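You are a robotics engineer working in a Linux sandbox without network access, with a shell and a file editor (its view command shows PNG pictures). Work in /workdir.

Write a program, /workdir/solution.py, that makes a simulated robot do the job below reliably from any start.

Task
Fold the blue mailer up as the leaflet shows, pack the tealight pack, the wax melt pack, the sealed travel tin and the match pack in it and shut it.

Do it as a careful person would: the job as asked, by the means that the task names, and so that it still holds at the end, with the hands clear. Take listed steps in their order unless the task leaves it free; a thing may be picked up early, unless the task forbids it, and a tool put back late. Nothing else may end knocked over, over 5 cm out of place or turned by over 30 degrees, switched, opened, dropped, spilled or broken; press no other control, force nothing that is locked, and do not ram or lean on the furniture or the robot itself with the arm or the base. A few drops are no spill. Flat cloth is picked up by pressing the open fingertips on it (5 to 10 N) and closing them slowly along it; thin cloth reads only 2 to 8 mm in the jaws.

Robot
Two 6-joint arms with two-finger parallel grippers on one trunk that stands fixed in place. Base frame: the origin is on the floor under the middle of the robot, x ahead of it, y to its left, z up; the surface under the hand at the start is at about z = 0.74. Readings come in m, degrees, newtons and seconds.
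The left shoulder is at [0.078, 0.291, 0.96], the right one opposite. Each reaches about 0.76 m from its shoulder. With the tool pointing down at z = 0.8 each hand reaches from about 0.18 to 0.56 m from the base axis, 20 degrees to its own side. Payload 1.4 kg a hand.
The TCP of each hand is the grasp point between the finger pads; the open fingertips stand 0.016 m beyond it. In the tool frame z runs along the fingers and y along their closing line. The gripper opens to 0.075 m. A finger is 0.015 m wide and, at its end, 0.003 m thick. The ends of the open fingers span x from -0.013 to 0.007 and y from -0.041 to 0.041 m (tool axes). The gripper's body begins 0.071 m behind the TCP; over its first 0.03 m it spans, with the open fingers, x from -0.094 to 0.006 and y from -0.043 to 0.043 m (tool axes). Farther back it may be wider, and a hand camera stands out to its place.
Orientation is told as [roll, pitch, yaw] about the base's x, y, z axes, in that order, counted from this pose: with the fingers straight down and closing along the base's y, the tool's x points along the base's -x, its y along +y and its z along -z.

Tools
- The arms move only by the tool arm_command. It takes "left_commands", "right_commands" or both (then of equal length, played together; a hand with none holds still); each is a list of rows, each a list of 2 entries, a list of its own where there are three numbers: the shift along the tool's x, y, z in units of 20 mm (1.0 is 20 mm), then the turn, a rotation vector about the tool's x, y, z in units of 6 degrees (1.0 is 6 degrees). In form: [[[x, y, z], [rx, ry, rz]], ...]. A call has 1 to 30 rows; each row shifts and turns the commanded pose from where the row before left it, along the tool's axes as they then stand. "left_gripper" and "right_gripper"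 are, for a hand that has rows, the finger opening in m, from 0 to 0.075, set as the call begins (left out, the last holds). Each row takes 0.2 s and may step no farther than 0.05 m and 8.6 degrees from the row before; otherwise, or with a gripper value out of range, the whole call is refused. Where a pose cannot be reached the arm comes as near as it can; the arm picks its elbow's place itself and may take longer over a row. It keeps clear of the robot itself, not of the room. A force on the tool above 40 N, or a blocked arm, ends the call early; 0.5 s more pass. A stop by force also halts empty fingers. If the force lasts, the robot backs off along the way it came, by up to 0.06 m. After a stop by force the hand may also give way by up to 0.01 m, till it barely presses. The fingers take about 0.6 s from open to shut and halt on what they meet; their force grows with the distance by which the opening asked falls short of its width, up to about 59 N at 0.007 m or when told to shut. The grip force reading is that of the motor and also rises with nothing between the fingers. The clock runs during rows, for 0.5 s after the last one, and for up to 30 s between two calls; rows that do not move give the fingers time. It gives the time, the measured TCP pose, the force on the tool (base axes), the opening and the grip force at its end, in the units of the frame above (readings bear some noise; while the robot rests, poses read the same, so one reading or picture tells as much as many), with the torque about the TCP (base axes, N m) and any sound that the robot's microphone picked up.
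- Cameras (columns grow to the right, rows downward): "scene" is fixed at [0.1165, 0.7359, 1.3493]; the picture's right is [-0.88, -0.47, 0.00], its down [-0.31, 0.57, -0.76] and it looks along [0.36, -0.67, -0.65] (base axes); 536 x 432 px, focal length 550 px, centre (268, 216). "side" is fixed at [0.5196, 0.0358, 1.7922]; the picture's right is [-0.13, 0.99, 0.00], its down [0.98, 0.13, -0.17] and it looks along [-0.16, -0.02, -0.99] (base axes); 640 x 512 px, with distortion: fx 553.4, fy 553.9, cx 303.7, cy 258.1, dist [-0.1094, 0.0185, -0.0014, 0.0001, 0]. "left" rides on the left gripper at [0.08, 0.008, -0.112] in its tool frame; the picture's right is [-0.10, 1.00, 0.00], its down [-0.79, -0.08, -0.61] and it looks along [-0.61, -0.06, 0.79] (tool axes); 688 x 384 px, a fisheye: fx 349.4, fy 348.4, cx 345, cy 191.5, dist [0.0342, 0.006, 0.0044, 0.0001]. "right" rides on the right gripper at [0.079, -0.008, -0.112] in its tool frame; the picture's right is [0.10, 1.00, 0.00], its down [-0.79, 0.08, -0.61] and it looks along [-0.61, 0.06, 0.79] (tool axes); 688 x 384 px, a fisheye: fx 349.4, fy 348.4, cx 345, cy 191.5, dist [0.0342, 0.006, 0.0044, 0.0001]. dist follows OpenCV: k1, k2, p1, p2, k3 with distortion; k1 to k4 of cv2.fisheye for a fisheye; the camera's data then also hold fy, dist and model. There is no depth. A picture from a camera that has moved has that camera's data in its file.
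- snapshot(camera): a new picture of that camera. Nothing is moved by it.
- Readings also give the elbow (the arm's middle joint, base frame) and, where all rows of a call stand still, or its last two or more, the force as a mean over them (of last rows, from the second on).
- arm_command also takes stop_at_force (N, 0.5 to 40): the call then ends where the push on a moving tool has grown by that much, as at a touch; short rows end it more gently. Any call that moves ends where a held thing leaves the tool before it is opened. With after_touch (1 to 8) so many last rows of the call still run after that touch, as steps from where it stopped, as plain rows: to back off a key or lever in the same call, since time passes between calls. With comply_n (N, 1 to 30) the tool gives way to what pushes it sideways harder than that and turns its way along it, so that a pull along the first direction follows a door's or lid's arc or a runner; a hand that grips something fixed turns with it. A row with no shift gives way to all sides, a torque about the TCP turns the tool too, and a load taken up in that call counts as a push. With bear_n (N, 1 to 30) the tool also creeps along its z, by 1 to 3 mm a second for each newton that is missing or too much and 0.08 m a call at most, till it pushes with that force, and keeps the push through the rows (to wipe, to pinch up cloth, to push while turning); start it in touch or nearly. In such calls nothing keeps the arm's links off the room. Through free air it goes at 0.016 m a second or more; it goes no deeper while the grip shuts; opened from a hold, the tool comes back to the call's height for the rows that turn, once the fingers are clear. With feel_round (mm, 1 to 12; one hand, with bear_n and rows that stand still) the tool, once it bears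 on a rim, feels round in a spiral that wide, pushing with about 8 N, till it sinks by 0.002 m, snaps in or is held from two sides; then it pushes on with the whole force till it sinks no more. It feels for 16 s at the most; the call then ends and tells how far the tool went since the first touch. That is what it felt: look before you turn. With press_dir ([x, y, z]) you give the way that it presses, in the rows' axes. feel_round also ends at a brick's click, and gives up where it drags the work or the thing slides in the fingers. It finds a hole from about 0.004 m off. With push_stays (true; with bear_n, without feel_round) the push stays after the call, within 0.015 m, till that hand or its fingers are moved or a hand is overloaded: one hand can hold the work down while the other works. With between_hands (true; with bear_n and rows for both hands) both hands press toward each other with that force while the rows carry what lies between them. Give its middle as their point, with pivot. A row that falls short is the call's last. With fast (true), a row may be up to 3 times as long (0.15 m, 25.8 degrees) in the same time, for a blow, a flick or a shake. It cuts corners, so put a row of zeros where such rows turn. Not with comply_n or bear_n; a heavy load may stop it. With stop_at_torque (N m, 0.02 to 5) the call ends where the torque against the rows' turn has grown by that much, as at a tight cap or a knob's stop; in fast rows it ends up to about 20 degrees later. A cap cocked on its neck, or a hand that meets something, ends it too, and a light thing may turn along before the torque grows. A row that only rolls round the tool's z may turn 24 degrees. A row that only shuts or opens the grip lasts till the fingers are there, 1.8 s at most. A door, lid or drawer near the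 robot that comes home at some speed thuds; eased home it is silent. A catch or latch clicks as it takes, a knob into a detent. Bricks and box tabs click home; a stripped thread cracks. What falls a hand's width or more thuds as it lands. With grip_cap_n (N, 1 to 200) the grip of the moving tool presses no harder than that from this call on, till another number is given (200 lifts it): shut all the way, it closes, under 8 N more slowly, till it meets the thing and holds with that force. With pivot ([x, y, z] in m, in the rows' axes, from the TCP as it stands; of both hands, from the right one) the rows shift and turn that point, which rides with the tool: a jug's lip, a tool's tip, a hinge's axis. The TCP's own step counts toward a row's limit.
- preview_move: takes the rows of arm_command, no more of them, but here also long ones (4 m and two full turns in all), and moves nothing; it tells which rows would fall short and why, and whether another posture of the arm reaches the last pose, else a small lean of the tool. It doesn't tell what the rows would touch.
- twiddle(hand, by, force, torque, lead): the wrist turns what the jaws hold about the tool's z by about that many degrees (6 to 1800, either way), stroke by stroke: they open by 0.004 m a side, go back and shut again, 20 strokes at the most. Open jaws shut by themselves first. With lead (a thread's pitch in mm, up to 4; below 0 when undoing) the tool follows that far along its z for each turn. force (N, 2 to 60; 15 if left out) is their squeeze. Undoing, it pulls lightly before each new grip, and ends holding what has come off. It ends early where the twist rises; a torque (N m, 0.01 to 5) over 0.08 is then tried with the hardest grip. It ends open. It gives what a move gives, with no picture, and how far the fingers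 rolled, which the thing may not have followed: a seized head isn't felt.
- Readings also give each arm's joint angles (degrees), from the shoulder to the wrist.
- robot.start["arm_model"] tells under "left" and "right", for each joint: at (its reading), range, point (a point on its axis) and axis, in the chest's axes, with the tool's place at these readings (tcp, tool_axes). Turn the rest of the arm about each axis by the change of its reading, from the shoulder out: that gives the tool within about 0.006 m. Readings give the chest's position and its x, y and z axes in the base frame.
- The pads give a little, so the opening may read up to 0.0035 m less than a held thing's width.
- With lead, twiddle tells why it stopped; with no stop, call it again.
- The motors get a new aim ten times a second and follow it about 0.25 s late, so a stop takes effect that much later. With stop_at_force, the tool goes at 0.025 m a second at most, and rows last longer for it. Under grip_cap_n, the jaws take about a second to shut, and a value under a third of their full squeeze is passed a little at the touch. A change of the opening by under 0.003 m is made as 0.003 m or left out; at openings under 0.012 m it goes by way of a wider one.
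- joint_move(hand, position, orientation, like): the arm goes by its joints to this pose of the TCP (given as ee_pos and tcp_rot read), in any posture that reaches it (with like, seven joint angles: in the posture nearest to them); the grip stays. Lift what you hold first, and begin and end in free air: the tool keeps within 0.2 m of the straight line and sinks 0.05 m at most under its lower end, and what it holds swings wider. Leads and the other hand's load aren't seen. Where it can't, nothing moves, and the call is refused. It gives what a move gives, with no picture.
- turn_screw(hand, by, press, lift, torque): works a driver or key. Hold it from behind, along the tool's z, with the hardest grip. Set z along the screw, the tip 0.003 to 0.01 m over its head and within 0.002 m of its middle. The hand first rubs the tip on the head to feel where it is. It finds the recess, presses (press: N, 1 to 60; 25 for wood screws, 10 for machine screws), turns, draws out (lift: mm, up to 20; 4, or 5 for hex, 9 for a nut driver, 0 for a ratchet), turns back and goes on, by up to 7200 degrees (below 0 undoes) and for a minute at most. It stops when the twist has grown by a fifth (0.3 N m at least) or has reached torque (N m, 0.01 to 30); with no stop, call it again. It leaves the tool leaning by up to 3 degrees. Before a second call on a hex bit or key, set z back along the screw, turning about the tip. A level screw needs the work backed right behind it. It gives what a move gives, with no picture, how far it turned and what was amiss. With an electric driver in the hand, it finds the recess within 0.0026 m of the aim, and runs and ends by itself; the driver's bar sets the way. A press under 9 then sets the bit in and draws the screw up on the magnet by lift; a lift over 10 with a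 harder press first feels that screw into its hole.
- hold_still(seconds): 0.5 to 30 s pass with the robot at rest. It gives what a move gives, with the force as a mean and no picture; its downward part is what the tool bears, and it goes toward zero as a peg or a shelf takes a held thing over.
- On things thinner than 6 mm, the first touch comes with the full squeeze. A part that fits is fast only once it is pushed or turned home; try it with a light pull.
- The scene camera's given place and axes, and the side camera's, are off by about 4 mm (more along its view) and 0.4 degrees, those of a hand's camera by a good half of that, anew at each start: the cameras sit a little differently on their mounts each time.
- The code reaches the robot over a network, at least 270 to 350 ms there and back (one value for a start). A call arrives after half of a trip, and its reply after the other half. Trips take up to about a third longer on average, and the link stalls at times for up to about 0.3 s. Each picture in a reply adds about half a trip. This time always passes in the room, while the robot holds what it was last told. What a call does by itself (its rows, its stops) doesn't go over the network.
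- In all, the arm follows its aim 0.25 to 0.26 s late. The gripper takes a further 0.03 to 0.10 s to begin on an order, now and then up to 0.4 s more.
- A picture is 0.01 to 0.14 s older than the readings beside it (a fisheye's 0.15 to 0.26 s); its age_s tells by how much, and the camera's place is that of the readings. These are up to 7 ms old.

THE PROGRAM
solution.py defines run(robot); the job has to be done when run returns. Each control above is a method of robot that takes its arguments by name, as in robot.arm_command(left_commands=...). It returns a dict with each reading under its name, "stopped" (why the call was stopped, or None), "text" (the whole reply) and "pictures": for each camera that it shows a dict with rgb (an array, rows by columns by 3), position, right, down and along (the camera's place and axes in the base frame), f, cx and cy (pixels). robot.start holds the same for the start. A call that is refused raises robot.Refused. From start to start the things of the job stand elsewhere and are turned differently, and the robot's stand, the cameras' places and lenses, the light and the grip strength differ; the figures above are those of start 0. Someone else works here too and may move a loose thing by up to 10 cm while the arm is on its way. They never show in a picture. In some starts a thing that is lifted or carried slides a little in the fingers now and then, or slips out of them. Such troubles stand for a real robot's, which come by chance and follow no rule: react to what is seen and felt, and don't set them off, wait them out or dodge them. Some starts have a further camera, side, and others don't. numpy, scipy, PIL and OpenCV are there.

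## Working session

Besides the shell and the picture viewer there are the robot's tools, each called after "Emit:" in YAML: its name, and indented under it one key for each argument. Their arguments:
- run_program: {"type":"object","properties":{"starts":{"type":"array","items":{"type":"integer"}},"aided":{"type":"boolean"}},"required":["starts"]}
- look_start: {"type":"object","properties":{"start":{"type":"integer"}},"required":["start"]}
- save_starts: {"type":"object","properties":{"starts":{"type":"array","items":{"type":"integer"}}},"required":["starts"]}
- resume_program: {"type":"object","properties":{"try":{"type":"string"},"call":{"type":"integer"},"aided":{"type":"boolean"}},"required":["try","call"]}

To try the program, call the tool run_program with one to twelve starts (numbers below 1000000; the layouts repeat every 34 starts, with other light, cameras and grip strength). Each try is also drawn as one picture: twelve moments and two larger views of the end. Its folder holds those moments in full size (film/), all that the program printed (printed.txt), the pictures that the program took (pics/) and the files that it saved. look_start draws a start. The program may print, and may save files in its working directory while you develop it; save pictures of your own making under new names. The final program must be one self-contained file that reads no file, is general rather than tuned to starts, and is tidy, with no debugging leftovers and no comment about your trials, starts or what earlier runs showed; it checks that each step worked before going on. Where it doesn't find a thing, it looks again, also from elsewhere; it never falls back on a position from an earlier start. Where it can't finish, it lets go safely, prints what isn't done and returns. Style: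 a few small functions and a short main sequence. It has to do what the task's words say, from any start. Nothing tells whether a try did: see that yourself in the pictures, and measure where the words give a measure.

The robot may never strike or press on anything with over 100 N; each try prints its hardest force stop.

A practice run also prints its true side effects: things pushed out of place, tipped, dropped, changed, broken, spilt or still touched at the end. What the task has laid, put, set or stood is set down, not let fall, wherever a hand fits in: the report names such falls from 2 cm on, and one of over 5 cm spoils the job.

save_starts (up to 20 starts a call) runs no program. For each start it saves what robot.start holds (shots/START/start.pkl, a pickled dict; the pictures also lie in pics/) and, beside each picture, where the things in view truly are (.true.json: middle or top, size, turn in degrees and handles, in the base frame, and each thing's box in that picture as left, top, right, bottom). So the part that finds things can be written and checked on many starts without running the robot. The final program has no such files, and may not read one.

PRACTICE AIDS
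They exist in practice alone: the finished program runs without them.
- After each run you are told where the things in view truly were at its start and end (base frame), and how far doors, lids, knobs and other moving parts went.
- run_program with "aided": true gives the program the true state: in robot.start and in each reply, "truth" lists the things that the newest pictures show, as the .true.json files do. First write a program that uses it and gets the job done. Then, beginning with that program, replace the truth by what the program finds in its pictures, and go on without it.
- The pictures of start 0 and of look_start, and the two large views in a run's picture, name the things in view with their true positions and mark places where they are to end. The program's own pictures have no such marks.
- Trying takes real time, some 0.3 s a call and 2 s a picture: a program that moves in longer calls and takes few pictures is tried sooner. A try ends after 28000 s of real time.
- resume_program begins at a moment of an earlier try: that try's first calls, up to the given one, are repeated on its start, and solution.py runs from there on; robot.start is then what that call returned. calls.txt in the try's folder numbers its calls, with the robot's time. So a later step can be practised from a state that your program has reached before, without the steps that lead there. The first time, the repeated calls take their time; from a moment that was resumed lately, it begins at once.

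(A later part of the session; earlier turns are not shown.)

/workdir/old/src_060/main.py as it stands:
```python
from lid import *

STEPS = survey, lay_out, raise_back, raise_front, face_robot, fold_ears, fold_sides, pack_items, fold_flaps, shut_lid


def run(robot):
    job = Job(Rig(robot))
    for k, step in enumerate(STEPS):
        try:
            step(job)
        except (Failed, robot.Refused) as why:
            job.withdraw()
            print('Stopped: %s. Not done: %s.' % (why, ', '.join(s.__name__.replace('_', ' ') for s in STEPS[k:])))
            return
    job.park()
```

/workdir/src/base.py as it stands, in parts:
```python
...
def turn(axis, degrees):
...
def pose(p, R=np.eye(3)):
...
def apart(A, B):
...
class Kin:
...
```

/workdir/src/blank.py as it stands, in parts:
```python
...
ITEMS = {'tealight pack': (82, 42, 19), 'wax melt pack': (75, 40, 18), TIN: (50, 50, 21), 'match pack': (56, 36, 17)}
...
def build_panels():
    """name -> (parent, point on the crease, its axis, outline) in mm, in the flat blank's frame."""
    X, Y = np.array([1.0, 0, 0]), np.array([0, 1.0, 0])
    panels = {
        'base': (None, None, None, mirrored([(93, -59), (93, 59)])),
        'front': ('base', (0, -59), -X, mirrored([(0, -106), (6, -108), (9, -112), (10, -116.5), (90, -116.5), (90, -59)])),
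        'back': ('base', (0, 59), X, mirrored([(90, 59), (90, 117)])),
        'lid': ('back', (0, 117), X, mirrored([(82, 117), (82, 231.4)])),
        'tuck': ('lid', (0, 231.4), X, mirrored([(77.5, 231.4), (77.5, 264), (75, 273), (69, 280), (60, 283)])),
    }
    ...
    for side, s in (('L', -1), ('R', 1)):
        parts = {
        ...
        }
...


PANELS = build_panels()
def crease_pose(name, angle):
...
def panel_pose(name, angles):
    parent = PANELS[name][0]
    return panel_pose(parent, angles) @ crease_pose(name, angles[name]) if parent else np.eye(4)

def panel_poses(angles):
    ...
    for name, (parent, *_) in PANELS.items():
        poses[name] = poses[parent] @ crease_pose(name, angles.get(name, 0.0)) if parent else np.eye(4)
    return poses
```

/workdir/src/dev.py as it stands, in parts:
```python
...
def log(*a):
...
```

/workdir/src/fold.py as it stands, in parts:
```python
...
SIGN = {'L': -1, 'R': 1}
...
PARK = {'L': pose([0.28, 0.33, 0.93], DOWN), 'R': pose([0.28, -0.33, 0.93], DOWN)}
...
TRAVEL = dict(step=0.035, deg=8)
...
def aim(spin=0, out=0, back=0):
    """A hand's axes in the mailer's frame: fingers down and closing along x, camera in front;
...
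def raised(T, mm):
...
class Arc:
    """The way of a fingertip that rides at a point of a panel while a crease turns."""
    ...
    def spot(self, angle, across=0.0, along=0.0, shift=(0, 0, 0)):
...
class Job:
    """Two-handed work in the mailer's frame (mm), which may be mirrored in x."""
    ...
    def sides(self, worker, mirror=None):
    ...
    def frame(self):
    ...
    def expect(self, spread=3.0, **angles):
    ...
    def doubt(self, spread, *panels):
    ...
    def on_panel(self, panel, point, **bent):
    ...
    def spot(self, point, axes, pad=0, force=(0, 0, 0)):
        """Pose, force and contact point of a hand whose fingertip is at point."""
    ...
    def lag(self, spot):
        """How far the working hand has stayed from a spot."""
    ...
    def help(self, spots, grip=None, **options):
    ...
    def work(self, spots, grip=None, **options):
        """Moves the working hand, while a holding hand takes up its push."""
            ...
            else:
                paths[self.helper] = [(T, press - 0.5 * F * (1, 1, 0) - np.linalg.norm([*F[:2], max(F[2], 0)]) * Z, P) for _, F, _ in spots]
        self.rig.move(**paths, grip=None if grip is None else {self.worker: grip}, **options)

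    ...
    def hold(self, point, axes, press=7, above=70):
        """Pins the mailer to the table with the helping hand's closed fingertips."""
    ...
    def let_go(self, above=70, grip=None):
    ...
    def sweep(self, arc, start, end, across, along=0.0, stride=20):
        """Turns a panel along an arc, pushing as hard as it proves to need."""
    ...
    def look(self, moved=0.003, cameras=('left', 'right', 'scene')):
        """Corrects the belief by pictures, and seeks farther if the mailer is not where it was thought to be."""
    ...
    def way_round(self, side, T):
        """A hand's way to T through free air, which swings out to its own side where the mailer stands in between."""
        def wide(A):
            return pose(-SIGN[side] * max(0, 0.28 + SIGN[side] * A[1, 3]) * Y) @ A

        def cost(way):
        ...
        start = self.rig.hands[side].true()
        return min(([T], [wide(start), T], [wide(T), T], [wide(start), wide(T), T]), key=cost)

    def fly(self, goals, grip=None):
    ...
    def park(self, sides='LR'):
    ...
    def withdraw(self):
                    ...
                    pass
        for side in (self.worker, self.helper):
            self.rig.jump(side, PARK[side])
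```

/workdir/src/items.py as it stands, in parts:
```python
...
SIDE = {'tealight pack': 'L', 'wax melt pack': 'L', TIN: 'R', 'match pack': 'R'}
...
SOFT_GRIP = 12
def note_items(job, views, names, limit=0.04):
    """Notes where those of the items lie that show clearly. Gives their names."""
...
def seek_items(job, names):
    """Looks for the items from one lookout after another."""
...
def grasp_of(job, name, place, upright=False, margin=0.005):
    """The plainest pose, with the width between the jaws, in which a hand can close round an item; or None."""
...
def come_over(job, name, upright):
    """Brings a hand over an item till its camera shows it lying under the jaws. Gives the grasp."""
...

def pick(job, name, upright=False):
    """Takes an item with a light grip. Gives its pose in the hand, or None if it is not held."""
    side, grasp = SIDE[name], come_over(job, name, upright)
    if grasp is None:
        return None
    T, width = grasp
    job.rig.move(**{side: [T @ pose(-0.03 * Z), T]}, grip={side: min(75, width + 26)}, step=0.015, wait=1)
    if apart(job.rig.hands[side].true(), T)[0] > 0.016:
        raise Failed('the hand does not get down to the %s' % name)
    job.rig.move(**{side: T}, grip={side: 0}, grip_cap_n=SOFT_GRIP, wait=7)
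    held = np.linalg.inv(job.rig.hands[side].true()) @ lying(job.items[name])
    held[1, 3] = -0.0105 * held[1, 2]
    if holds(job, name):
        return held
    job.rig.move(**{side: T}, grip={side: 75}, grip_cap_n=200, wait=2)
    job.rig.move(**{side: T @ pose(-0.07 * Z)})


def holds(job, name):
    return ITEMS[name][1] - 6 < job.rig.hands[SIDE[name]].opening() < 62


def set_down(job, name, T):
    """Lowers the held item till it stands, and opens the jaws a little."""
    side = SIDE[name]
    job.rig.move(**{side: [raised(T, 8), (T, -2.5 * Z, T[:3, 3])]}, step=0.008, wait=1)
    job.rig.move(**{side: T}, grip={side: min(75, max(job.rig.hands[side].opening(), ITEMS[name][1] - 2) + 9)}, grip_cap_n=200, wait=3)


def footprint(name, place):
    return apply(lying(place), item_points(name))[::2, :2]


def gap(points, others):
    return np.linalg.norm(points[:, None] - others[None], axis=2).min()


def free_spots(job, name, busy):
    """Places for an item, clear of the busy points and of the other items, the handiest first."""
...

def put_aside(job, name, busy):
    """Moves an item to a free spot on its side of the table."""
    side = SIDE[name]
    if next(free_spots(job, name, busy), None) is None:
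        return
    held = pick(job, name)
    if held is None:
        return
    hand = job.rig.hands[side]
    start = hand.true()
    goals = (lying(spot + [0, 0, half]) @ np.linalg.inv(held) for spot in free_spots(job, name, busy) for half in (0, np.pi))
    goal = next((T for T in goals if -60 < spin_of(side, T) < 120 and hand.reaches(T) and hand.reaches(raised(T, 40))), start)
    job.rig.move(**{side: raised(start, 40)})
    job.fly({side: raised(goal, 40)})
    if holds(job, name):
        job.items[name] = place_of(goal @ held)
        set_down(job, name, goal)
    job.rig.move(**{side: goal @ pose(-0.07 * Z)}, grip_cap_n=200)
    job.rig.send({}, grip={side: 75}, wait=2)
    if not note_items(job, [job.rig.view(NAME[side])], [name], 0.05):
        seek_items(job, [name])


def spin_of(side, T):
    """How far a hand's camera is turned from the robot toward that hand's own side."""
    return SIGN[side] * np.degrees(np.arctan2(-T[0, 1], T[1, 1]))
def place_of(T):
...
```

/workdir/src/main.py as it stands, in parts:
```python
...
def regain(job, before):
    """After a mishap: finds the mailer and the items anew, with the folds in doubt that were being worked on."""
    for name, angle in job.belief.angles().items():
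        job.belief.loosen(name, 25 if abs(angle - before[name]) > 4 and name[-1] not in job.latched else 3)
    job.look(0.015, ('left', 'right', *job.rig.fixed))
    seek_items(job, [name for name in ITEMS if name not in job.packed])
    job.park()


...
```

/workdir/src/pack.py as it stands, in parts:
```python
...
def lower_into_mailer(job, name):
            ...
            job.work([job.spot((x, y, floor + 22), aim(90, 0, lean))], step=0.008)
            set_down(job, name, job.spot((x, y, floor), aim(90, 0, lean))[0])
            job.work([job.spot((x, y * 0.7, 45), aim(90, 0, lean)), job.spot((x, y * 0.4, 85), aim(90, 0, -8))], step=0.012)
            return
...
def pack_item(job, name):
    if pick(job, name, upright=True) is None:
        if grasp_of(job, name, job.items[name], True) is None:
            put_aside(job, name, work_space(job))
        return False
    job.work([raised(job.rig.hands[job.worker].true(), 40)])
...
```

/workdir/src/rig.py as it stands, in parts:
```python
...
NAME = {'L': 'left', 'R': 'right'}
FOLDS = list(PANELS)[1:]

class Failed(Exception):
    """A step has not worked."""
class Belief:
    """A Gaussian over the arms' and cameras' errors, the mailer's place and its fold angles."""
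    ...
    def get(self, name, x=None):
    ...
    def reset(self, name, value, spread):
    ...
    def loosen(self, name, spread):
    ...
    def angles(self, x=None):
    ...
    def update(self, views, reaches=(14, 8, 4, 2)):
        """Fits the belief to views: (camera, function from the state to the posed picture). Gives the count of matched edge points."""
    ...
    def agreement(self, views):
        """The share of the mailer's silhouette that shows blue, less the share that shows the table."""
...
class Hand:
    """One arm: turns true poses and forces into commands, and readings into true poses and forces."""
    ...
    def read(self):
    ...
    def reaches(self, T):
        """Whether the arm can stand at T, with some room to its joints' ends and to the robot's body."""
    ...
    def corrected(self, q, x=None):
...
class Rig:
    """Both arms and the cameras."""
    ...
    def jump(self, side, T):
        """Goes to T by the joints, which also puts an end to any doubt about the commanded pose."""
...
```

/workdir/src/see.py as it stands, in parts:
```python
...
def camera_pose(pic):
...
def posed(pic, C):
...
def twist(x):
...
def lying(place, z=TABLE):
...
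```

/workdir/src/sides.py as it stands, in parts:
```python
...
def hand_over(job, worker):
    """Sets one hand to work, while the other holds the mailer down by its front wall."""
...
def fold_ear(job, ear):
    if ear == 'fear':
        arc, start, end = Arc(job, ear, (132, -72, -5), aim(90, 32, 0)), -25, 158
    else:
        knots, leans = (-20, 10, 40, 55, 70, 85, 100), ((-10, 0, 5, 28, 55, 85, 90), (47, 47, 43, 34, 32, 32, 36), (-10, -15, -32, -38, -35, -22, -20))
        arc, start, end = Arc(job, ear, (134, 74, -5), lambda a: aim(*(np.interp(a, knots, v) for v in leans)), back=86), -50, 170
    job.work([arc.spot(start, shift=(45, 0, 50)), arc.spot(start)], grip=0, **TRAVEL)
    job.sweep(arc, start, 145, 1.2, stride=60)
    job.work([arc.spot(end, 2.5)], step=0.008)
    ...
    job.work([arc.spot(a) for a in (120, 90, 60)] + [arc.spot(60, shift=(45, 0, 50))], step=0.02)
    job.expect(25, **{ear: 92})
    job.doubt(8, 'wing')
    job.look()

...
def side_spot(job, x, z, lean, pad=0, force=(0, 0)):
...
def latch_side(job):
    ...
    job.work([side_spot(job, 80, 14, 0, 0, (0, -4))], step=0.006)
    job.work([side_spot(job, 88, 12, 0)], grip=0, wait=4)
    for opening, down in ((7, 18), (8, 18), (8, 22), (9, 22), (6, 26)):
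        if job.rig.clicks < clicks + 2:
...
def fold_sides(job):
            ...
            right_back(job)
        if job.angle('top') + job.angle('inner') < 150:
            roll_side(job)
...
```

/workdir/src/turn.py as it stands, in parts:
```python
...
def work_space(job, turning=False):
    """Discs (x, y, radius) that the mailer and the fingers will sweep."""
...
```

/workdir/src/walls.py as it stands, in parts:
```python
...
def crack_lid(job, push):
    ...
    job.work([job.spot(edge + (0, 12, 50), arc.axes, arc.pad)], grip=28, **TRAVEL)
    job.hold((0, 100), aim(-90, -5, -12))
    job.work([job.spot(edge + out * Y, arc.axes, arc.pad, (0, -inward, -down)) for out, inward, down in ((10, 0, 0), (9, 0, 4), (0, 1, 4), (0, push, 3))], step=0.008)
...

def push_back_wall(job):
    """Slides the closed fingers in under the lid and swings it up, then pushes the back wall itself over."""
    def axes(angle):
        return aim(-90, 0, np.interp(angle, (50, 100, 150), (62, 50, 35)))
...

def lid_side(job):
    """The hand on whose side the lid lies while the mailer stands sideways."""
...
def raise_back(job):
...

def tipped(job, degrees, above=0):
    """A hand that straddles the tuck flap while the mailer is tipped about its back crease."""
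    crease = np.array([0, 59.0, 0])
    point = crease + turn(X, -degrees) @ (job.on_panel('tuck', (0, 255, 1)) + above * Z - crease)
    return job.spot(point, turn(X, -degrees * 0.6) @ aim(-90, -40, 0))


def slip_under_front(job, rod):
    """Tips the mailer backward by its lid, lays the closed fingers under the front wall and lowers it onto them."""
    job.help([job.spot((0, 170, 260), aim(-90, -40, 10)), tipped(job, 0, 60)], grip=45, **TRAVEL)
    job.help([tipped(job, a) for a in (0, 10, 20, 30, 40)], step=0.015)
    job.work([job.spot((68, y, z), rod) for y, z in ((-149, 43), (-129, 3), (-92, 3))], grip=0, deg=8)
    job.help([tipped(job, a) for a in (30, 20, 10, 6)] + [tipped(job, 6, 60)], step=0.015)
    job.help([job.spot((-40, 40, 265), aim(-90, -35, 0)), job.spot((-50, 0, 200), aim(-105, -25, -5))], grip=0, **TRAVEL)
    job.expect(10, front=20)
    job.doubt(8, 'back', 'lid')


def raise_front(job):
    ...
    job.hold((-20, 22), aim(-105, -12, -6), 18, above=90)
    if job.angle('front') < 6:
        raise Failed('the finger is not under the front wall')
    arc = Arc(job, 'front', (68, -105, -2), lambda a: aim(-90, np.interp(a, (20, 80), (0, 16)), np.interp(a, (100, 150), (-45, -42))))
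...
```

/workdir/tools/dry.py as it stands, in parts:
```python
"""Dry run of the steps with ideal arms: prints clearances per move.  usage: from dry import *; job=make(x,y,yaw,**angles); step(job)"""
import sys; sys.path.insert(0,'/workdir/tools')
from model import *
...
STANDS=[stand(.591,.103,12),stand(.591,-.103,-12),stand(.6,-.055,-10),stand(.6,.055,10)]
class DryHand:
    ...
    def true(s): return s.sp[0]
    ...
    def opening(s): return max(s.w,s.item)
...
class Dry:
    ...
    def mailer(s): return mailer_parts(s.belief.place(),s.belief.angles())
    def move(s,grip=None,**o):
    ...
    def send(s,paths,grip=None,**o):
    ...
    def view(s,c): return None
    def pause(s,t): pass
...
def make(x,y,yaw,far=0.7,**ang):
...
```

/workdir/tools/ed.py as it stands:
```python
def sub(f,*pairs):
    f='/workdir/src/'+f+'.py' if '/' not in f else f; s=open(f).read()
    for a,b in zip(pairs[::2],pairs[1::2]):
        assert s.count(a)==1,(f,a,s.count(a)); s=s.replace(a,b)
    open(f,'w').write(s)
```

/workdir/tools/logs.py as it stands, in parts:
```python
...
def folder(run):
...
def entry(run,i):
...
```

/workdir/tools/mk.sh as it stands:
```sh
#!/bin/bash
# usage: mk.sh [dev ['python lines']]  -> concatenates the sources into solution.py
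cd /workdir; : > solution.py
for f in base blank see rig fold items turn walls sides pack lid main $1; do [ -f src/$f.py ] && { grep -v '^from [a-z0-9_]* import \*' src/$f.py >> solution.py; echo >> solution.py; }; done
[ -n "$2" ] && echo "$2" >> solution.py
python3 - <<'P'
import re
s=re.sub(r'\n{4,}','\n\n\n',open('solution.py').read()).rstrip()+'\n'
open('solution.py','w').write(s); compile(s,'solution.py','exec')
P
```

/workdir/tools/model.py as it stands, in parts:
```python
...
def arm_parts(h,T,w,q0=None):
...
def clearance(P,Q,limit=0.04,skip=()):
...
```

```bash
cd /workdir; cat > /tmp/p1.py <<'E'
import sys; sys.path.insert(0,'/workdir/tools')
from ed import sub
sub('blank',
"'base': (None, None, None, mirrored","'base': (None, (0, 59), -X, mirrored",
'''"""name -> (parent, point on the crease, its axis, outline) in mm, in the flat blank's frame."""''',
'''"""name -> (parent, point on the crease, its axis, outline) in mm, in the flat blank's frame; the base tips about its back edge."""''',
"    return panel_pose(parent, angles) @ crease_pose(name, angles[name]) if parent else np.eye(4)",
"    return (panel_pose(parent, angles) if parent else np.eye(4)) @ crease_pose(name, angles[name])",
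"        poses[name] = poses[parent] @ crease_pose(name, angles.get(name, 0.0)) if parent else np.eye(4)",
"        poses[name] = poses.get(parent, np.eye(4)) @ crease_pose(name, angles.get(name, 0.0))")
sub('rig',"FOLDS = list(PANELS)[1:]","FOLDS = list(PANELS)")
sub('fold',
"""                paths[self.helper] = [(T, press - 0.5 * F * (1, 1, 0) - np.linalg.norm([*F[:2], max(F[2], 0)]) * Z, P) for _, F, _ in spots]
""","""                extra = [0.5 * F * (1, 1, 0) + max(0, np.linalg.norm([*F[:2], max(F[2], 0)]) + 0.6 * min(F[2], 0)) * Z for _, F, _ in spots]
                paths[self.helper] = [(T, press - more, P) for more in extra]
""",
'''        """A hand's way to T through free air, which swings out to its own side where the mailer stands in between."""
        def wide(A):
            return pose(-SIGN[side] * max(0, 0.28 + SIGN[side] * A[1, 3]) * Y) @ A
''','''        """A hand's way to T through free air, which swings out to its own side or goes over the top where the mailer stands in between."""
        def wide(A):
            return pose(-SIGN[side] * max(0, 0.28 + SIGN[side] * A[1, 3]) * Y) @ A

        def high(A):
            return pose(max(0, 1.02 - A[2, 3]) * Z) @ A
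''',
"""        return min(([T], [wide(start), T], [wide(T), T], [wide(start), wide(T), T]), key=cost)
""","""        ways = [[T], [wide(start), T], [wide(T), T], [wide(start), wide(T), T]]
        if self.rig.hands[side].reaches(high(start)) and self.rig.hands[side].reaches(high(T)):
            ways.append([high(start), high(T), T])
        return min(ways, key=cost)
""",
"""        for side in (self.worker, self.helper):
            self.rig.jump(side, PARK[side])""",
"""        for side in (self.worker, self.helper):
            try:
                self.park(side)
            except Failed:
                pass
            self.rig.jump(side, PARK[side])""")
sub('main',
'''"""After a mishap: finds the mailer and the items anew, with the folds in doubt that were being worked on."""''',
'''"""After a mishap: finds the mailer anew, with the folds in doubt that were being worked on."""''',
"""    for name, angle in job.belief.angles().items():
        job.belief.loosen(name, 25 if abs(angle - before[name]) > 4 and name[-1] not in job.latched else 3)
""","""    job.expect(0.05, base=0)
    for name, angle in list(job.belief.angles().items())[1:]:
        job.belief.loosen(name, 25 if abs(angle - before[name]) > 4 and name[-1] not in job.latched else 3)
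    job.doubt(0 if job.latched else 6, 'back', 'lid')
""",
"""    seek_items(job, [name for name in ITEMS if name not in job.packed])
    job.park()
""","")
s=open('/workdir/src/walls.py').read()
a=s.index('def push_back_wall'); b=s.index('def lid_side')
s=s[:a]+'''def from_behind(angle):
    return aim(-90, 0, np.interp(angle, (50, 100, 150), (62, 50, 35)))


def hold_base(job):
    if not job.holding:
        job.hold((0, -24), aim(-90, -5, -52), 9, above=30)


def swing_lid_up(job):
    """Slides the closed fingers in under the lid and swings it up, so that the back wall follows."""
    hold_base(job)
    bend = job.angle('lid')
    job.work([job.spot((0, y, z), aim(-90, 0, 45)) for y, z in ((313, 28), (293, 3), (273, 3), (265, 33))], grip=0, step=0.015)
    way = [(10, 'tuck', 271, 10), (30, 'tuck', 271, 15), (50, 'tuck', 268, 18), (62, 'lid', 215, 15), (72, 'lid', 170, 10)]
    job.work([Arc(job, 'back', (0, y, -2), aim(-90, 0, 50), panel, lid=bend + give, tuck=3).spot(a, 120 / (y - 59)) for a, panel, y, give in way], step=0.015)
    arc = Arc(job, 'back', (0, 160, -2), from_behind, 'lid', lid=bend + 9)
    job.sweep(arc, 72, 115, 1.5, stride=22)
    job.work([arc.spot(a) for a in (100, 80, 60, 40)], step=0.015)
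    job.expect(back=55)


def push_back_wall(job, end):
    """Pushes the back wall over so far that it springs back to upright."""
    arc, behind = Arc(job, 'back', (0, 109, -2), from_behind), job.spot((0, 200, 70), aim(-90, 0, 45))
    if not job.holding:
        job.fly({job.worker: behind[0]}, 0)
        hold_base(job)
    start = min(job.angle('back') - 13, 65)
    job.work([arc.spot(start)], step=0.015)
    job.sweep(arc, start, end, 1.5, stride=18)
    job.rig.pause(6)
    job.work([arc.spot(a, max(0, (a - 100) / 10)) for a in (135, 120, 100, 85)] + [behind], step=0.015)
    job.let_go(30)
    job.help([job.spot((30, -190, 70), aim(-90, 0, -40))], **TRAVEL)
    job.expect(25, back=80)
    job.expect(8, lid=-2)
    job.expect(10, bearL=-22, bearR=-22)
    job.look(0.006)


'''+s[b:]
open('/workdir/src/walls.py','w').write(s)
sub('walls',
"job.hold((0, 100), aim(-90, -5, -12))","job.hold((0, 100), aim(-90, -5, -12), 8.5)",
"""    push_back_wall(job)
    if job.angle('back') < 60:
""","""    if job.angle('back') < 50:
        swing_lid_up(job)
    for end in (146, 151, 156):
        if job.angle('back') < 85:
            push_back_wall(job, end)
    if job.angle('back') < 80:
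""",
'''def tipped(job, degrees, above=0):
    """A hand that straddles the tuck flap while the mailer is tipped about its back crease."""
    crease = np.array([0, 59.0, 0])
    point = crease + turn(X, -degrees) @ (job.on_panel('tuck', (0, 255, 1)) + above * Z - crease)
    return job.spot(point, turn(X, -degrees * 0.6) @ aim(-90, -40, 0))
''','''def tipped(job, degrees, depth):
    """A hand astride the tuck flap of the tipped mailer, with its fingertips that far down the flap."""
    return job.spot(job.on_panel('tuck', (0, 283 - depth, 1), base=degrees), turn(X, -degrees * 0.6) @ aim(-90, -40, 0))
''',
'''    """Tips the mailer backward by its lid, lays the closed fingers under the front wall and lowers it onto them."""
    job.help([job.spot((0, 170, 260), aim(-90, -40, 10)), tipped(job, 0, 60)], grip=45, **TRAVEL)
    job.help([tipped(job, a) for a in (0, 10, 20, 30, 40)], step=0.015)
''','''    """Tips the mailer backward by its lid, lays the closed fingers under the front wall and lowers it onto them.
    The tipping finger creeps down the tuck flap, so that its friction keeps the mailer from sliding."""
    job.help([job.spot((0, 170, 260), aim(-90, -40, 10)), tipped(job, 0, -32)], grip=45, **TRAVEL)
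    job.help([tipped(job, a, 14 + 0.6 * a) for a in (0, 10, 20, 30, 40)], step=0.015)
''',
"    job.help([tipped(job, a) for a in (30, 20, 10, 6)] + [tipped(job, 6, 60)], step=0.015)",
"    job.help([tipped(job, a, 46 - 0.2 * a) for a in (30, 20, 10, 6)] + [tipped(job, 6, -32)], step=0.015)",
"""    job.expect(10, front=20)
    job.doubt(8, 'back', 'lid')
""","""    job.expect(5, base=7)
    job.doubt(3, 'front', 'lid')
    job.doubt(6, 'back')
""",
"""    if job.angle('front') < 6:
        raise""","""    lifted = job.angle('front') + 3 * job.angle('base')
    job.expect(0.05, base=0)
    if lifted < 7:
        raise""")
sub('sides',
"        arc, start, end = Arc(job, ear, (132, -72, -5), aim(90, 32, 0)), -25, 158",
"        arc, start, end, away = Arc(job, ear, (132, -72, -5), aim(90, 32, 0)), -25, 158, (45, 0, 50)",
"        arc, start, end = Arc(job, ear, (134, 74, -5), lambda a: aim(*(np.interp(a, knots, v) for v in leans)), back=86), -50, 170",
"        arc = Arc(job, ear, (134, 74, -5), lambda a: aim(*(np.interp(a, knots, v) for v in leans)), back=86)\n        start, end, away = -58, 170, (40, 22, 45)",
"""    job.work([arc.spot(start, shift=(45, 0, 50)), arc.spot(start)], grip=0, **TRAVEL)
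""","""    job.work([arc.spot(start, shift=away), arc.spot(start)], grip=0, **TRAVEL)
    if job.lag(arc.spot(start)) > 18:
        job.work([arc.spot(start, shift=away), arc.spot(start - 20, shift=away), arc.spot(start - 20)])
""",
"""    job.expect(25, **{ear: 92})
    job.doubt(8, 'wing')
""","""    job.expect(42, **{ear: 85})
    job.doubt(5 if ear == 'bear' else 0, 'back')
""",
"""    job.work([side_spot(job, 88, 12, 0)], grip=0, wait=4)
""","""    if job.lag(side_spot(job, 80, 14, 0)) > 20:
        raise Failed('the jaws do not get down over a side wall')
    job.work([side_spot(job, 88, 12, 0)], grip=0, wait=4)
""",
"        if job.angle('top') + job.angle('inner') < 150:","        if job.angle('outer') < 72 or job.angle('top') + job.angle('inner') < 150:")
s=open('/workdir/src/items.py').read()
a=s.index('def pick('); b=s.index('def footprint')
s=s[:a]+'''def pick(job, name, upright=False):
    """Takes an item with a light grip. Gives its pose in the hand, or None if there is no way to grasp it."""
    side = SIDE[name]
    for _ in range(4):
        grasp = come_over(job, name, upright)
        if grasp is None:
            return None
        T, width = grasp
        job.rig.move(**{side: [T @ pose(-0.03 * Z), T]}, grip={side: min(75, width + 26)}, step=0.015, wait=1)
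        if apart(job.rig.hands[side].true(), T)[0] < 0.012:
            job.rig.move(**{side: T}, grip={side: 0}, grip_cap_n=SOFT_GRIP, wait=7)
            held = np.linalg.inv(job.rig.hands[side].true()) @ lying(job.items[name])
            held[1, 3] = -0.0105 * held[1, 2]
            if holds(job, name):
                return held
            job.rig.move(**{side: T}, grip={side: 75}, grip_cap_n=200, wait=2)
        job.rig.move(**{side: T @ pose(-0.07 * Z)})
    raise Failed('the %s does not come into the jaws' % name)


def holds(job, name):
    return ITEMS[name][1] - 6 < job.rig.hands[SIDE[name]].opening() < 62


def set_down(job, name, T):
    """Lowers the held item till it stands. Tells whether it has got down as far as T."""
    job.rig.move(**{SIDE[name]: [raised(T, 8), (T, -2.5 * Z, T[:3, 3])]}, step=0.008, wait=1)
    return job.rig.hands[SIDE[name]].true()[2, 3] - T[2, 3] < 0.01


def ease_grip(job, name, T):
    side = SIDE[name]
    job.rig.move(**{side: T}, grip={side: min(75, max(job.rig.hands[side].opening(), ITEMS[name][1] - 2) + 9)}, grip_cap_n=200, wait=3)


'''+s[b:]
a=s.index('def put_aside'); b=s.index('def spin_of')
s=s[:a]+'''def put_aside(job, name, busy):
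    """Moves an item to a free spot on its side of the table."""
    side, hand = SIDE[name], job.rig.hands[SIDE[name]]
    held = None if next(free_spots(job, name, busy), None) is None else pick(job, name)
    if held is None:
        return
    start = goal = hand.true()
    for _ in range(3):
        job.rig.move(**{side: raised(goal, 40)})
        goals = (lying(spot + [0, 0, half]) @ np.linalg.inv(held) for spot in free_spots(job, name, busy) for half in (0, np.pi))
        goal = next((T for T in goals if -60 < spin_of(side, T) < 120 and hand.reaches(T) and hand.reaches(raised(T, 40))), start)
        job.fly({side: raised(goal, 40)})
        if not holds(job, name) or set_down(job, name, goal):
            break
        busy = np.vstack([busy, (*goal[:2, 3], 0.05)])
    if holds(job, name):
        job.items[name] = place_of(goal @ held)
        ease_grip(job, name, goal)
    job.rig.move(**{side: goal @ pose(-0.07 * Z)}, grip_cap_n=200)
    job.rig.send({}, grip={side: 75}, wait=2)
    if name not in note_items(job, [job.rig.view(NAME[side])], [other for other in ITEMS if SIDE[other] == side and other not in job.packed], 0.04):
        seek_items(job, [name])


'''+s[b:]
open('/workdir/src/items.py','w').write(s)
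sub('pack',
"""            set_down(job, name, job.spot((x, y, floor), aim(90, 0, lean))[0])
""","""            berth = job.spot((x, y, floor), aim(90, 0, lean))[0]
            set_down(job, name, berth)
            ease_grip(job, name, berth)
""",
"""        if grasp_of(job, name, job.items[name], True) is None:
            put_aside(job, name, work_space(job))
""","""        put_aside(job, name, work_space(job))
""")
E
python3 /tmp/p1.py && sed -n 25,40p tools/model.py && cat > /tmp/e5.py <<'E'
import sys; sys.path.insert(0,'/workdir/tools')
from dry import *
import dry
def lk(job,*a,**k):
    if job.angle('lid')==7: job.expect(lid=9)
    if job.angle('back')==80: job.expect(back=90)
Job.look=lk
job=make(0.39,-0.06,-8,far=0.61,lid=9); raise_back(job); raise_front(job)
E
python3 /tmp/e5.py
```

```text
    P.append(('j6',cyl(wc-0.03*unit(pts[4]-wc),pts[4]+0.04*unit(pts[4]-wc),0.033)))
    P.append(('j5',cyl(pts[3]-0.038*ax[3],pts[3]+0.038*ax[3],0.035)))
    P.append(('j56',cyl(pts[3],pts[4],0.033)))
    P.append(('fore',cyl(pts[2],pts[3],0.038)))
    P.append(('upper',cyl(pts[1],pts[2],0.042)))
    return P,q,m
def mailer_parts(M,ang):
    Ps=panel_poses(ang); out=[]
    for n,(_,_,_,o) in PANELS.items():
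        v=np.array([[x/1000,y/1000,z] for x,y in o for z in (0,CARD)])
        out.append((n,apply(M@Ps[n],v)))
    return out
def gjk(A,B):
    # distance between convex hulls (Gilbert's algorithm with small QP)
    from scipy.optimize import nnls
    S=[A[0]-B[0]]; v=S[0]
 1 hover:122 
 2 hold_base:28 R base:f=0(@1) R low=21(rail)
 3 swing_lid_up:35 L stand=25(rail@1) L tuck:f=0(@3) R base:f=0(@0) R low=21(rail)
 4 swing_lid_up:37 R base:f=0(@0) R low=21(rail)
 5 swing_lid_up:39 R base:f=0(@0) R low=21(rail)
 6 swing_lid_up:39 L lid:f=0(@0) L lid:rail=12(@1) L tuck:rail=9(@1) L wingR:f=7(@1) R base:f=0(@0) R low=21(rail)
 7 swing_lid_up:40 R base:f=0(@0) R low=21(rail)
 8 push_back_wall:51 L back:f=11(@0) R base:f=0(@0) R low=21(rail)
 9 push_back_wall:52 L back:f=0(@1) L lid:f=0(@1) L lid:rail=7(@1) L wingR:rail=7(@1) R base:f=0(@0) R low=21(rail)
10 push_back_wall:52 L back:f=0(@0) L lid:f=0(@0) L lid:rail=0(@1) L tuck:rail=11(@1) L wingR:f=4(@1) L wingR:rail=0(@1) R base:f=0(@0) R low=21(rail)
11 push_back_wall:52 L back:f=0(@0) L lid:f=0(@0) R base:f=0(@0) R low=21(rail)
12 push_back_wall:52 L back:f=0(@0) L lid:f=0(@0) R base:f=0(@0) R low=21(rail)
13 push_back_wall:52 L back:f=0(@0) L lid:f=0(@1) R base:f=0(@0) R low=21(rail)
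14 push_back_wall:52 L back:f=0(@0) L lid:f=2(@0) LR=47(f-1/f+1@0) R base:f=0(@0) R lid:rail=9(@0) R low=21(rail) R tuck:rail=9(@0) R wingR:rail=8(@0)
15 push_back_wall:54 L back:f=11(@0) R base:f=0(@0) R lid:f=0(@0) R lid:rail=0(@0) R low=21(rail) R tuck:cam=11(@0) R tuck:f=10(@0) R tuck:j56=11(@0) R tuck:j6=0(@0) R tuck:motor=0(@0) R tuck:rail=0(@0) R tuck:rod=3(@0) R wingR:f=7(@0) R wingR:rail=0(@0)
16 push_back_wall:55 R base:f=0(@0) R lid:f=0(@0) R lid:rail=0(@0) R low=21(rail) R tuck:cam=2(@1) R tuck:f=0(@1) R tuck:j56=11(@0) R tuck:j6=0(@0) R tuck:motor=0(@0) R tuck:rail=0(@0) R tuck:rod=0(@1) R wingR:f=7(@0) R wingR:rail=0(@0)
17 push_back_wall:56 R lid:f=0(@0) R tuck:f=0(@0) R tuck:motor=7(@0) R tuck:rail=0(@0)
18 slip_under_front:92 
19 slip_under_front:93 L tuck:f=3(@1)
20 slip_under_front:94 R fearR:f=6(@2) R front:f=0(@2)
21 slip_under_front:95 L lid:f=3(@3) L tuck:f=0(@2)
22 slip_under_front:96 
23 hover:122 
24 raise_front:106 L base:f=0(@1)
25 raise_front:112 L base:f=0(@0) L lid:rail=1(@0) L wingL:cam=7(@0) cmdLR=40(j6/f+1@2)
26 raise_front:112 L base:f=0(@0) L lid:rail=1(@0) L wingL:cam=7(@0) LR=47(rail/f+1@2) R fearR:f=0(@0) R front:f=0(@0) cmdLR=29(j6/f+1@2)
27 raise_front:112 L base:f=0(@0) L lid:rail=1(@0) L wingL:cam=7(@0) LR=35(rail/f+1@2) R fearR:f=0(@0) R front:f=0(@0) cmdLR=28(j6/f+1@0)
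28 raise_front:112 L base:f=0(@0) L lid:rail=1(@0) L wingL:cam=7(@0) LR=35(rail/f+1@0) R fearR:f=0(@1) R front:f=0(@0) cmdLR=23(j6/cam@1)
29 raise_front:113 L base:f=0(@0) L lid:rail=1(@0) L wingL:cam=7(@0) LR=35(rail/f+1@0) R fearR:f=0(@1) R front:f=0(@0) cmdLR=20(j6/cam@0)
30 raise_front:114 L base:f=0(@0) L lid:rail=1(@0) L wingL:cam=7(@0) LR=35(rail/f+1@0) R front:f=9(@0) cmdLR=24(j6/cam@0)
31 raise_front:115 L base:f=0(@0) L lid:rail=1(@0) L tuck:rail=4(@1) L wingL:cam=7(@0)
```

```bash
cd /workdir; python3 - <<'E'
import sys; sys.path.insert(0,'/workdir/tools')
from ed import sub
sub('fold',"grip=grip and dict.fromkeys(goals, grip), **TRAVEL)","grip=None if grip is None else dict.fromkeys(goals, grip), **TRAVEL)")
sub('dev',"    rig.belief.x, rig.belief.cov = S['x'], S['cov']\n","    rig.belief.x, rig.belief.cov = upgrade(S['x'], S['cov'])\n",
"def load_state(robot):","""def upgrade(x, cov):
    if len(x) < len(Belief().x):
        x, cov = np.insert(x, 3, 0), np.insert(np.insert(cov, 3, 0, 0), 3, 0, 1); cov[3, 3] = 0.0025
    return x, cov
def load_state(robot):""")
E
cat > tools/replay.py <<'E'
"""Offline replay of a look: job=load(run, ids); job.look(); show(job)"""
import sys,glob,pickle; sys.path.insert(0,'/workdir/src'); sys.path.insert(0,'/workdir/tools')
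from main import *
from logs import entry,folder
SHORT = {'front wall': 'front', 'back wall': 'back', 'lid': 'lid', 'tuck flap': 'tuck'}
for _s, _n in (('L', 'left'), ('R', 'right')):
    for _k, _v in {'front ear': 'fear', 'back ear': 'bear', 'outer wall': 'outer', 'wall top': 'top', 'inner wall': 'inner', 'lid wing': 'wing'}.items(): SHORT[_n + ' ' + _k] = _v + _s
def upgrade(x, cov):
    if len(x) < len(Belief().x):
        x, cov = np.insert(x, 3, 0), np.insert(np.insert(cov, 3, 0, 0), 3, 0, 1); cov[3, 3] = 0.0025
    return x, cov
def load(run,ids):
    E=[entry(run,i) for i in ids]; S=pickle.load(open(sorted(glob.glob(folder(run)+'/state_*_c*.pkl'))[0],'rb'))
    rig=Rig.__new__(Rig); rig.belief=Belief(); rig.belief.x,rig.belief.cov=upgrade(E[0]['x'].copy(),E[0]['cov'].copy()); rig.hands={}; rig.fixed=S['fixed']
    for h,(cmd,mount,shift,kin) in S['H'].items():
        H=rig.hands[h]=Hand.__new__(Hand); H.rig,H.name,H.mount,H.shift=rig,NAME[h],mount,shift; H.kin=Kin.__new__(Kin); H.kin.__dict__.update(kin)
    V={}
    for L in E:
        c=L['cam']; pic=dict(L['raw'],rgb=L['pic']['rgb'])
        if L['q'] is None: V[c]=(lambda pic,c:lambda x:posed(pic,camera_pose(pic)@twist(rig.belief.get(c,x))))(pic,c)
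        else:
            H=rig.hands[c[0].upper()]; pic['fingers']=L['pic']['fingers']
            V[c]=(lambda pic,H,q:lambda x:posed(pic,H.corrected(q,x)@twist(rig.belief.get('jitter',x))@pose(-H.shift)@H.mount))(pic,H,L['q'])
    rig.view=lambda c:(c,V[c]); job=Job(rig); job.cams=tuple(V); T={}
    for L in E: T.update({t['name']:t for t in L['truth'] or []})
    job.T=T; job.A={SHORT[k[12:]]:t['now'] for k,t in T.items() if k[12:] in SHORT and 'now' in t}; return job
def show(job,*names):
    B=job.belief; m=job.T.get('blue mailer'); p=B.get('place'); a=B.angles()
    return ('err %.0f %.0f %.0f tilt %s '%(*(p[:2]-m['centre'][:2])*1000,(np.degrees(p[2])-m['yaw']+180)%360-180,m['tilt']) if m else '')+' '.join('%s=%.0f(%s)'%(n,a[n],'%.0f'%job.A[n] if n in job.A else '?') for n in names)
def looks(run,pattern):
    import re
    for l in open(folder(run)+'/log.txt'):
        m=re.search(r'#(\d+) LOOK \S*'+pattern,l)
        if m: yield int(m.group(1))
E
cat > /tmp/r1.py <<'E'
import sys; sys.path.insert(0,'/workdir/tools')
from replay import *
for run in sys.argv[1:]:
  for i in looks(run,'fold_ear '):
    job=load(run,range(i-2,i+1)); B=job.belief
    ear=max(('bearL','bearR','fearL','fearR'),key=lambda n:B.cov[B.index[n],B.index[n]])
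    B.reset(ear,85,42)
    for w in 'LR': B.reset('wing'+w,0,0.05)
    if ear[0]=='b': B.loosen('back',5)
    job.look(); print(run,i,show(job,ear,'back'),flush=True)
E
python3 /tmp/r1.py 63.9 61.0 61.1 61.5
```

```text
63.9 61 err -4 1 0 tilt 0 bearL=101(99) back=82(?)
63.9 64 err -5 1 0 tilt 0 fearL=82(96) back=89(80)
63.9 70 err -5 0 0 tilt 0 bearR=-38(-40) back=83(?)
63.9 73 err -6 2 0 tilt 0 fearR=86(96) back=89(82)
61.0 59 err 3 1 0 tilt 0 bearR=105(99) back=80(?)
61.0 62 err 2 1 -0 tilt 0 fearR=88(96) back=85(75)
61.0 68 err 3 2 0 tilt 0 bearL=95(98) back=79(?)
61.0 71 err 2 1 -0 tilt 0 fearL=91(96) back=85(?)
61.1 64 err 1 4 0 tilt 0 bearL=18(16) back=87(?)
61.1 67 err 1 2 0 tilt 0 bearL=98(99) back=74(?)
61.1 70 err 1 2 0 tilt 0 fearL=100(96) back=82(?)
61.1 76 err 1 2 1 tilt 0 bearR=101(99) back=74(?)
61.1 79 err 2 2 0 tilt 0 fearR=84(97) back=82(?)
61.5 63 err -6 2 0 tilt 0 bearL=102(99) back=74(?)
61.5 66 err -7 2 1 tilt 0 fearL=98(96) back=80(71)
61.5 72 err -7 1 1 tilt 0 bearR=101(98) back=76(?)
61.5 75 err -7 2 0 tilt 0 fearR=77(96) back=80(?)
```

```bash
cd /workdir; cat > /tmp/e6.py <<'E'
import sys; sys.path.insert(0,'/workdir/tools')
from dry import *
job=make(0.392,0,-90,far=0.61,back=86,front=85,lid=-2,bearL=-30,bearR=-30,fearL=-8,fearR=-8); job.rig.on=False; hand_over(job,'R'); job.rig.on=True; fold_ear(job,'bear')
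E
python3 /tmp/e6.py | sed -E 's/ L [a-zA-Z]+:[a-z0-9]+=[^ ]+//g' | head -4
```

```text
 6 fold_ear:30 R bearR:f=0(@1) R stand=18(rail@0)
 7 fold_ear:33 R bearR:f=0(@0) R outerR:f=10(@4) R stand=24(rail@0)
 8 fold_ear:33 R bearR:f=0(@0) R outerR:f=10(@0)
 9 fold_ear:33 LR=49(rail/rail@4) R base:f=12(@3) R bearR:f=0(@0) R outerR:f=12(@0)
```

```bash
cd /workdir; cat > /tmp/e7.py <<'E'
import sys; sys.path.insert(0,'/workdir/tools')
from dry import *
for ear in (-25,-35,-42):
  job=make(0.392,0,-90,far=0.61,back=84,front=85,lid=-2,bearL=ear,bearR=ear,fearL=-8,fearR=-8); job.sides('R'); G=job.rig.mailer()
  for lean in ((-10,47,-10),(-10,47,0),(-10,40,0),(0,47,0)):
    arc=Arc(job,'bear',(134,74,-5),aim(*lean),back=86); o=''
    for a,sh in ((-50,(0,0,0)),(-50,(0,10,0)),(-45,(0,18,0)),(-45,(20,18,22)),(-45,(40,18,45))):
        P,q,m=arm_parts('R',arc.spot(a,shift=sh)[0],0)
        c=min([(d,b) for d,_,b in clearance(P,G,0.05) if b=='bearR']+[(50,'')]); s=min([d for d,_,_ in clearance(P,STANDS,0.05)]+[50])
        o+=' | ear %d st %d ik %d'%(c[0],s,m)
    print(ear,lean,o)
E
python3 /tmp/e7.py
```

```text
-25 (-10, 47, -10)  | ear 0 st 23 ik 43 | ear 8 st 15 ik 43 | ear 14 st 9 ik 43 | ear 19 st 17 ik 42 | ear 32 st 25 ik 41
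-25 (-10, 47, 0)  | ear 4 st 6 ik 41 | ear 14 st 0 ik 41 | ear 20 st 0 ik 41 | ear 20 st 0 ik 39 | ear 33 st 4 ik 33
-25 (-10, 40, 0)  | ear 3 st 13 ik 48 | ear 13 st 5 ik 45 | ear 19 st 0 ik 43 | ear 20 st 7 ik 38 | ear 33 st 15 ik 33
-25 (0, 47, 0)  | ear 4 st 6 ik 41 | ear 14 st 0 ik 41 | ear 20 st 0 ik 41 | ear 20 st 0 ik 39 | ear 33 st 8 ik 33
-35 (-10, 47, -10)  | ear 0 st 23 ik 43 | ear 1 st 15 ik 43 | ear 7 st 9 ik 43 | ear 12 st 17 ik 42 | ear 32 st 25 ik 41
-35 (-10, 47, 0)  | ear 0 st 6 ik 41 | ear 6 st 0 ik 41 | ear 12 st 0 ik 41 | ear 12 st 0 ik 39 | ear 33 st 4 ik 33
-35 (-10, 40, 0)  | ear 0 st 13 ik 48 | ear 6 st 5 ik 45 | ear 12 st 0 ik 43 | ear 12 st 7 ik 38 | ear 33 st 15 ik 33
-35 (0, 47, 0)  | ear 0 st 6 ik 41 | ear 6 st 0 ik 41 | ear 12 st 0 ik 41 | ear 12 st 0 ik 39 | ear 33 st 8 ik 33
-42 (-10, 47, -10)  | ear 0 st 23 ik 43 | ear 0 st 15 ik 43 | ear 3 st 9 ik 43 | ear 8 st 17 ik 42 | ear 33 st 25 ik 41
-42 (-10, 47, 0)  | ear 0 st 6 ik 41 | ear 2 st 0 ik 41 | ear 8 st 0 ik 41 | ear 8 st 0 ik 39 | ear 34 st 4 ik 33
-42 (-10, 40, 0)  | ear 0 st 13 ik 48 | ear 1 st 5 ik 45 | ear 7 st 0 ik 43 | ear 8 st 7 ik 38 | ear 34 st 15 ik 33
-42 (0, 47, 0)  | ear 0 st 6 ik 41 | ear 1 st 0 ik 41 | ear 7 st 0 ik 41 | ear 8 st 0 ik 39 | ear 34 st 8 ik 33
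```

```bash
cd /workdir; python3 - <<'E'
import sys; sys.path.insert(0,'/workdir/tools')
from ed import sub
sub('sides',"-25, 158, (45, 0, 50)","-25, 158, ((45, 0, 50), (0, 0, 0))",
"start, end, away = -58, 170, (40, 22, 45)","start, end, way_in = -50, 170, ((40, 18, 45), (0, 10, 0))",
"arc, start, end, away = Arc","arc, start, end, way_in = Arc",
"""    job.work([arc.spot(start, shift=away), arc.spot(start)], grip=0, **TRAVEL)
    if job.lag(arc.spot(start)) > 18:
        job.work([arc.spot(start, shift=away), arc.spot(start - 20, shift=away), arc.spot(start - 20)])
""","""    job.work([arc.spot(start, shift=shift) for shift in way_in], grip=0, **TRAVEL)
""")
E
cat > /tmp/r2.py <<'E'
import sys; sys.path.insert(0,'/workdir/tools')
from replay import *
for run,i in (('61.16',53),('63.13',55),('63.13',40),('63.2',42),('63.9',43),('61.5',None),('61.0',None)):
    if i is None:
        L=open(folder(run)+'/log.txt').read(); L=L[L.index('===== raise_front'):]; i=int(re.search(r'#(\d+) LOOK',L).group(1))
    job=load(run,range(i-2,i+1)); B=job.belief; x0=B.x.copy()
    B.reset('base',7,5); B.reset('front',0,3)
    v=job.look(0.006); print(run,i,show(job,'base','front','back','lid'),'arm change',np.round(np.degrees(B.get('left')[:6]-B.get('left',x0)[:6]),1),np.round(np.degrees(B.get('right')[:6]-B.get('right',x0)[:6]),1),'ag %.2f'%B.agreement(v),flush=True)
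E
python3 /tmp/r2.py
```

```text
61.16 53 err -4 0 -1 tilt 9 base=9(?) front=1(0) back=88(87) lid=0(0) arm change [-0.  -0.1 -0.   0.1 -0.   0. ] [ 0.  -0.   0.  -0.  -0.1 -0. ] ag 0.99
63.13 55 err -8 -1 -0 tilt 9 base=12(?) front=-1(0) back=81(77) lid=-5(-5) arm change [ 0.   0.1 -0.  -0.  -0.   0. ] [-0. -0.  0.  0.  0. -0.] ag 0.98
63.13 40 err -9 -0 0 tilt 0 base=0(?) front=0(0) back=93(92) lid=-3(-1) arm change [ 0.   0.  -0.  -0.  -0.1 -0. ] [-0. -0.  0.  0. -0.  0.] ag 0.97
63.2 42 err -5 0 0 tilt 0 base=0(?) front=-0(0) back=93(92) lid=-1(0) arm change [-0. -0.  0. -0. -0.  0.] [ 0.  0. -0. -0. -0. -0.] ag 0.97
63.9 43 err -4 1 0 tilt 4 base=4(?) front=1(0) back=93(92) lid=-11(-10) arm change [-0.  -0.1  0.1  0.  -0.  -0. ] [ 0.   0.1 -0.  -0.1 -0.1 -0. ] ag 0.99
61.5 48 err -6 3 -1 tilt 9 base=10(?) front=0(0) back=86(85) lid=-1(0) arm change [-0. -0. -0.  0. -0.  0.] [ 0.   0.  -0.   0.  -0.1  0. ] ag 1.00
61.0 44 err 3 0 -0 tilt 8 base=8(?) front=1(0) back=89(88) lid=-1(0) arm change [ 0.  0. -0. -0. -0.  0.] [ 0. -0.  0.  0.  0. -0.] ag 0.99
```

```bash
cd /workdir; tools/mk.sh dev 'DEV.retry=True; DEV.stop="fold_ears"'
```

```text
(no output)
```

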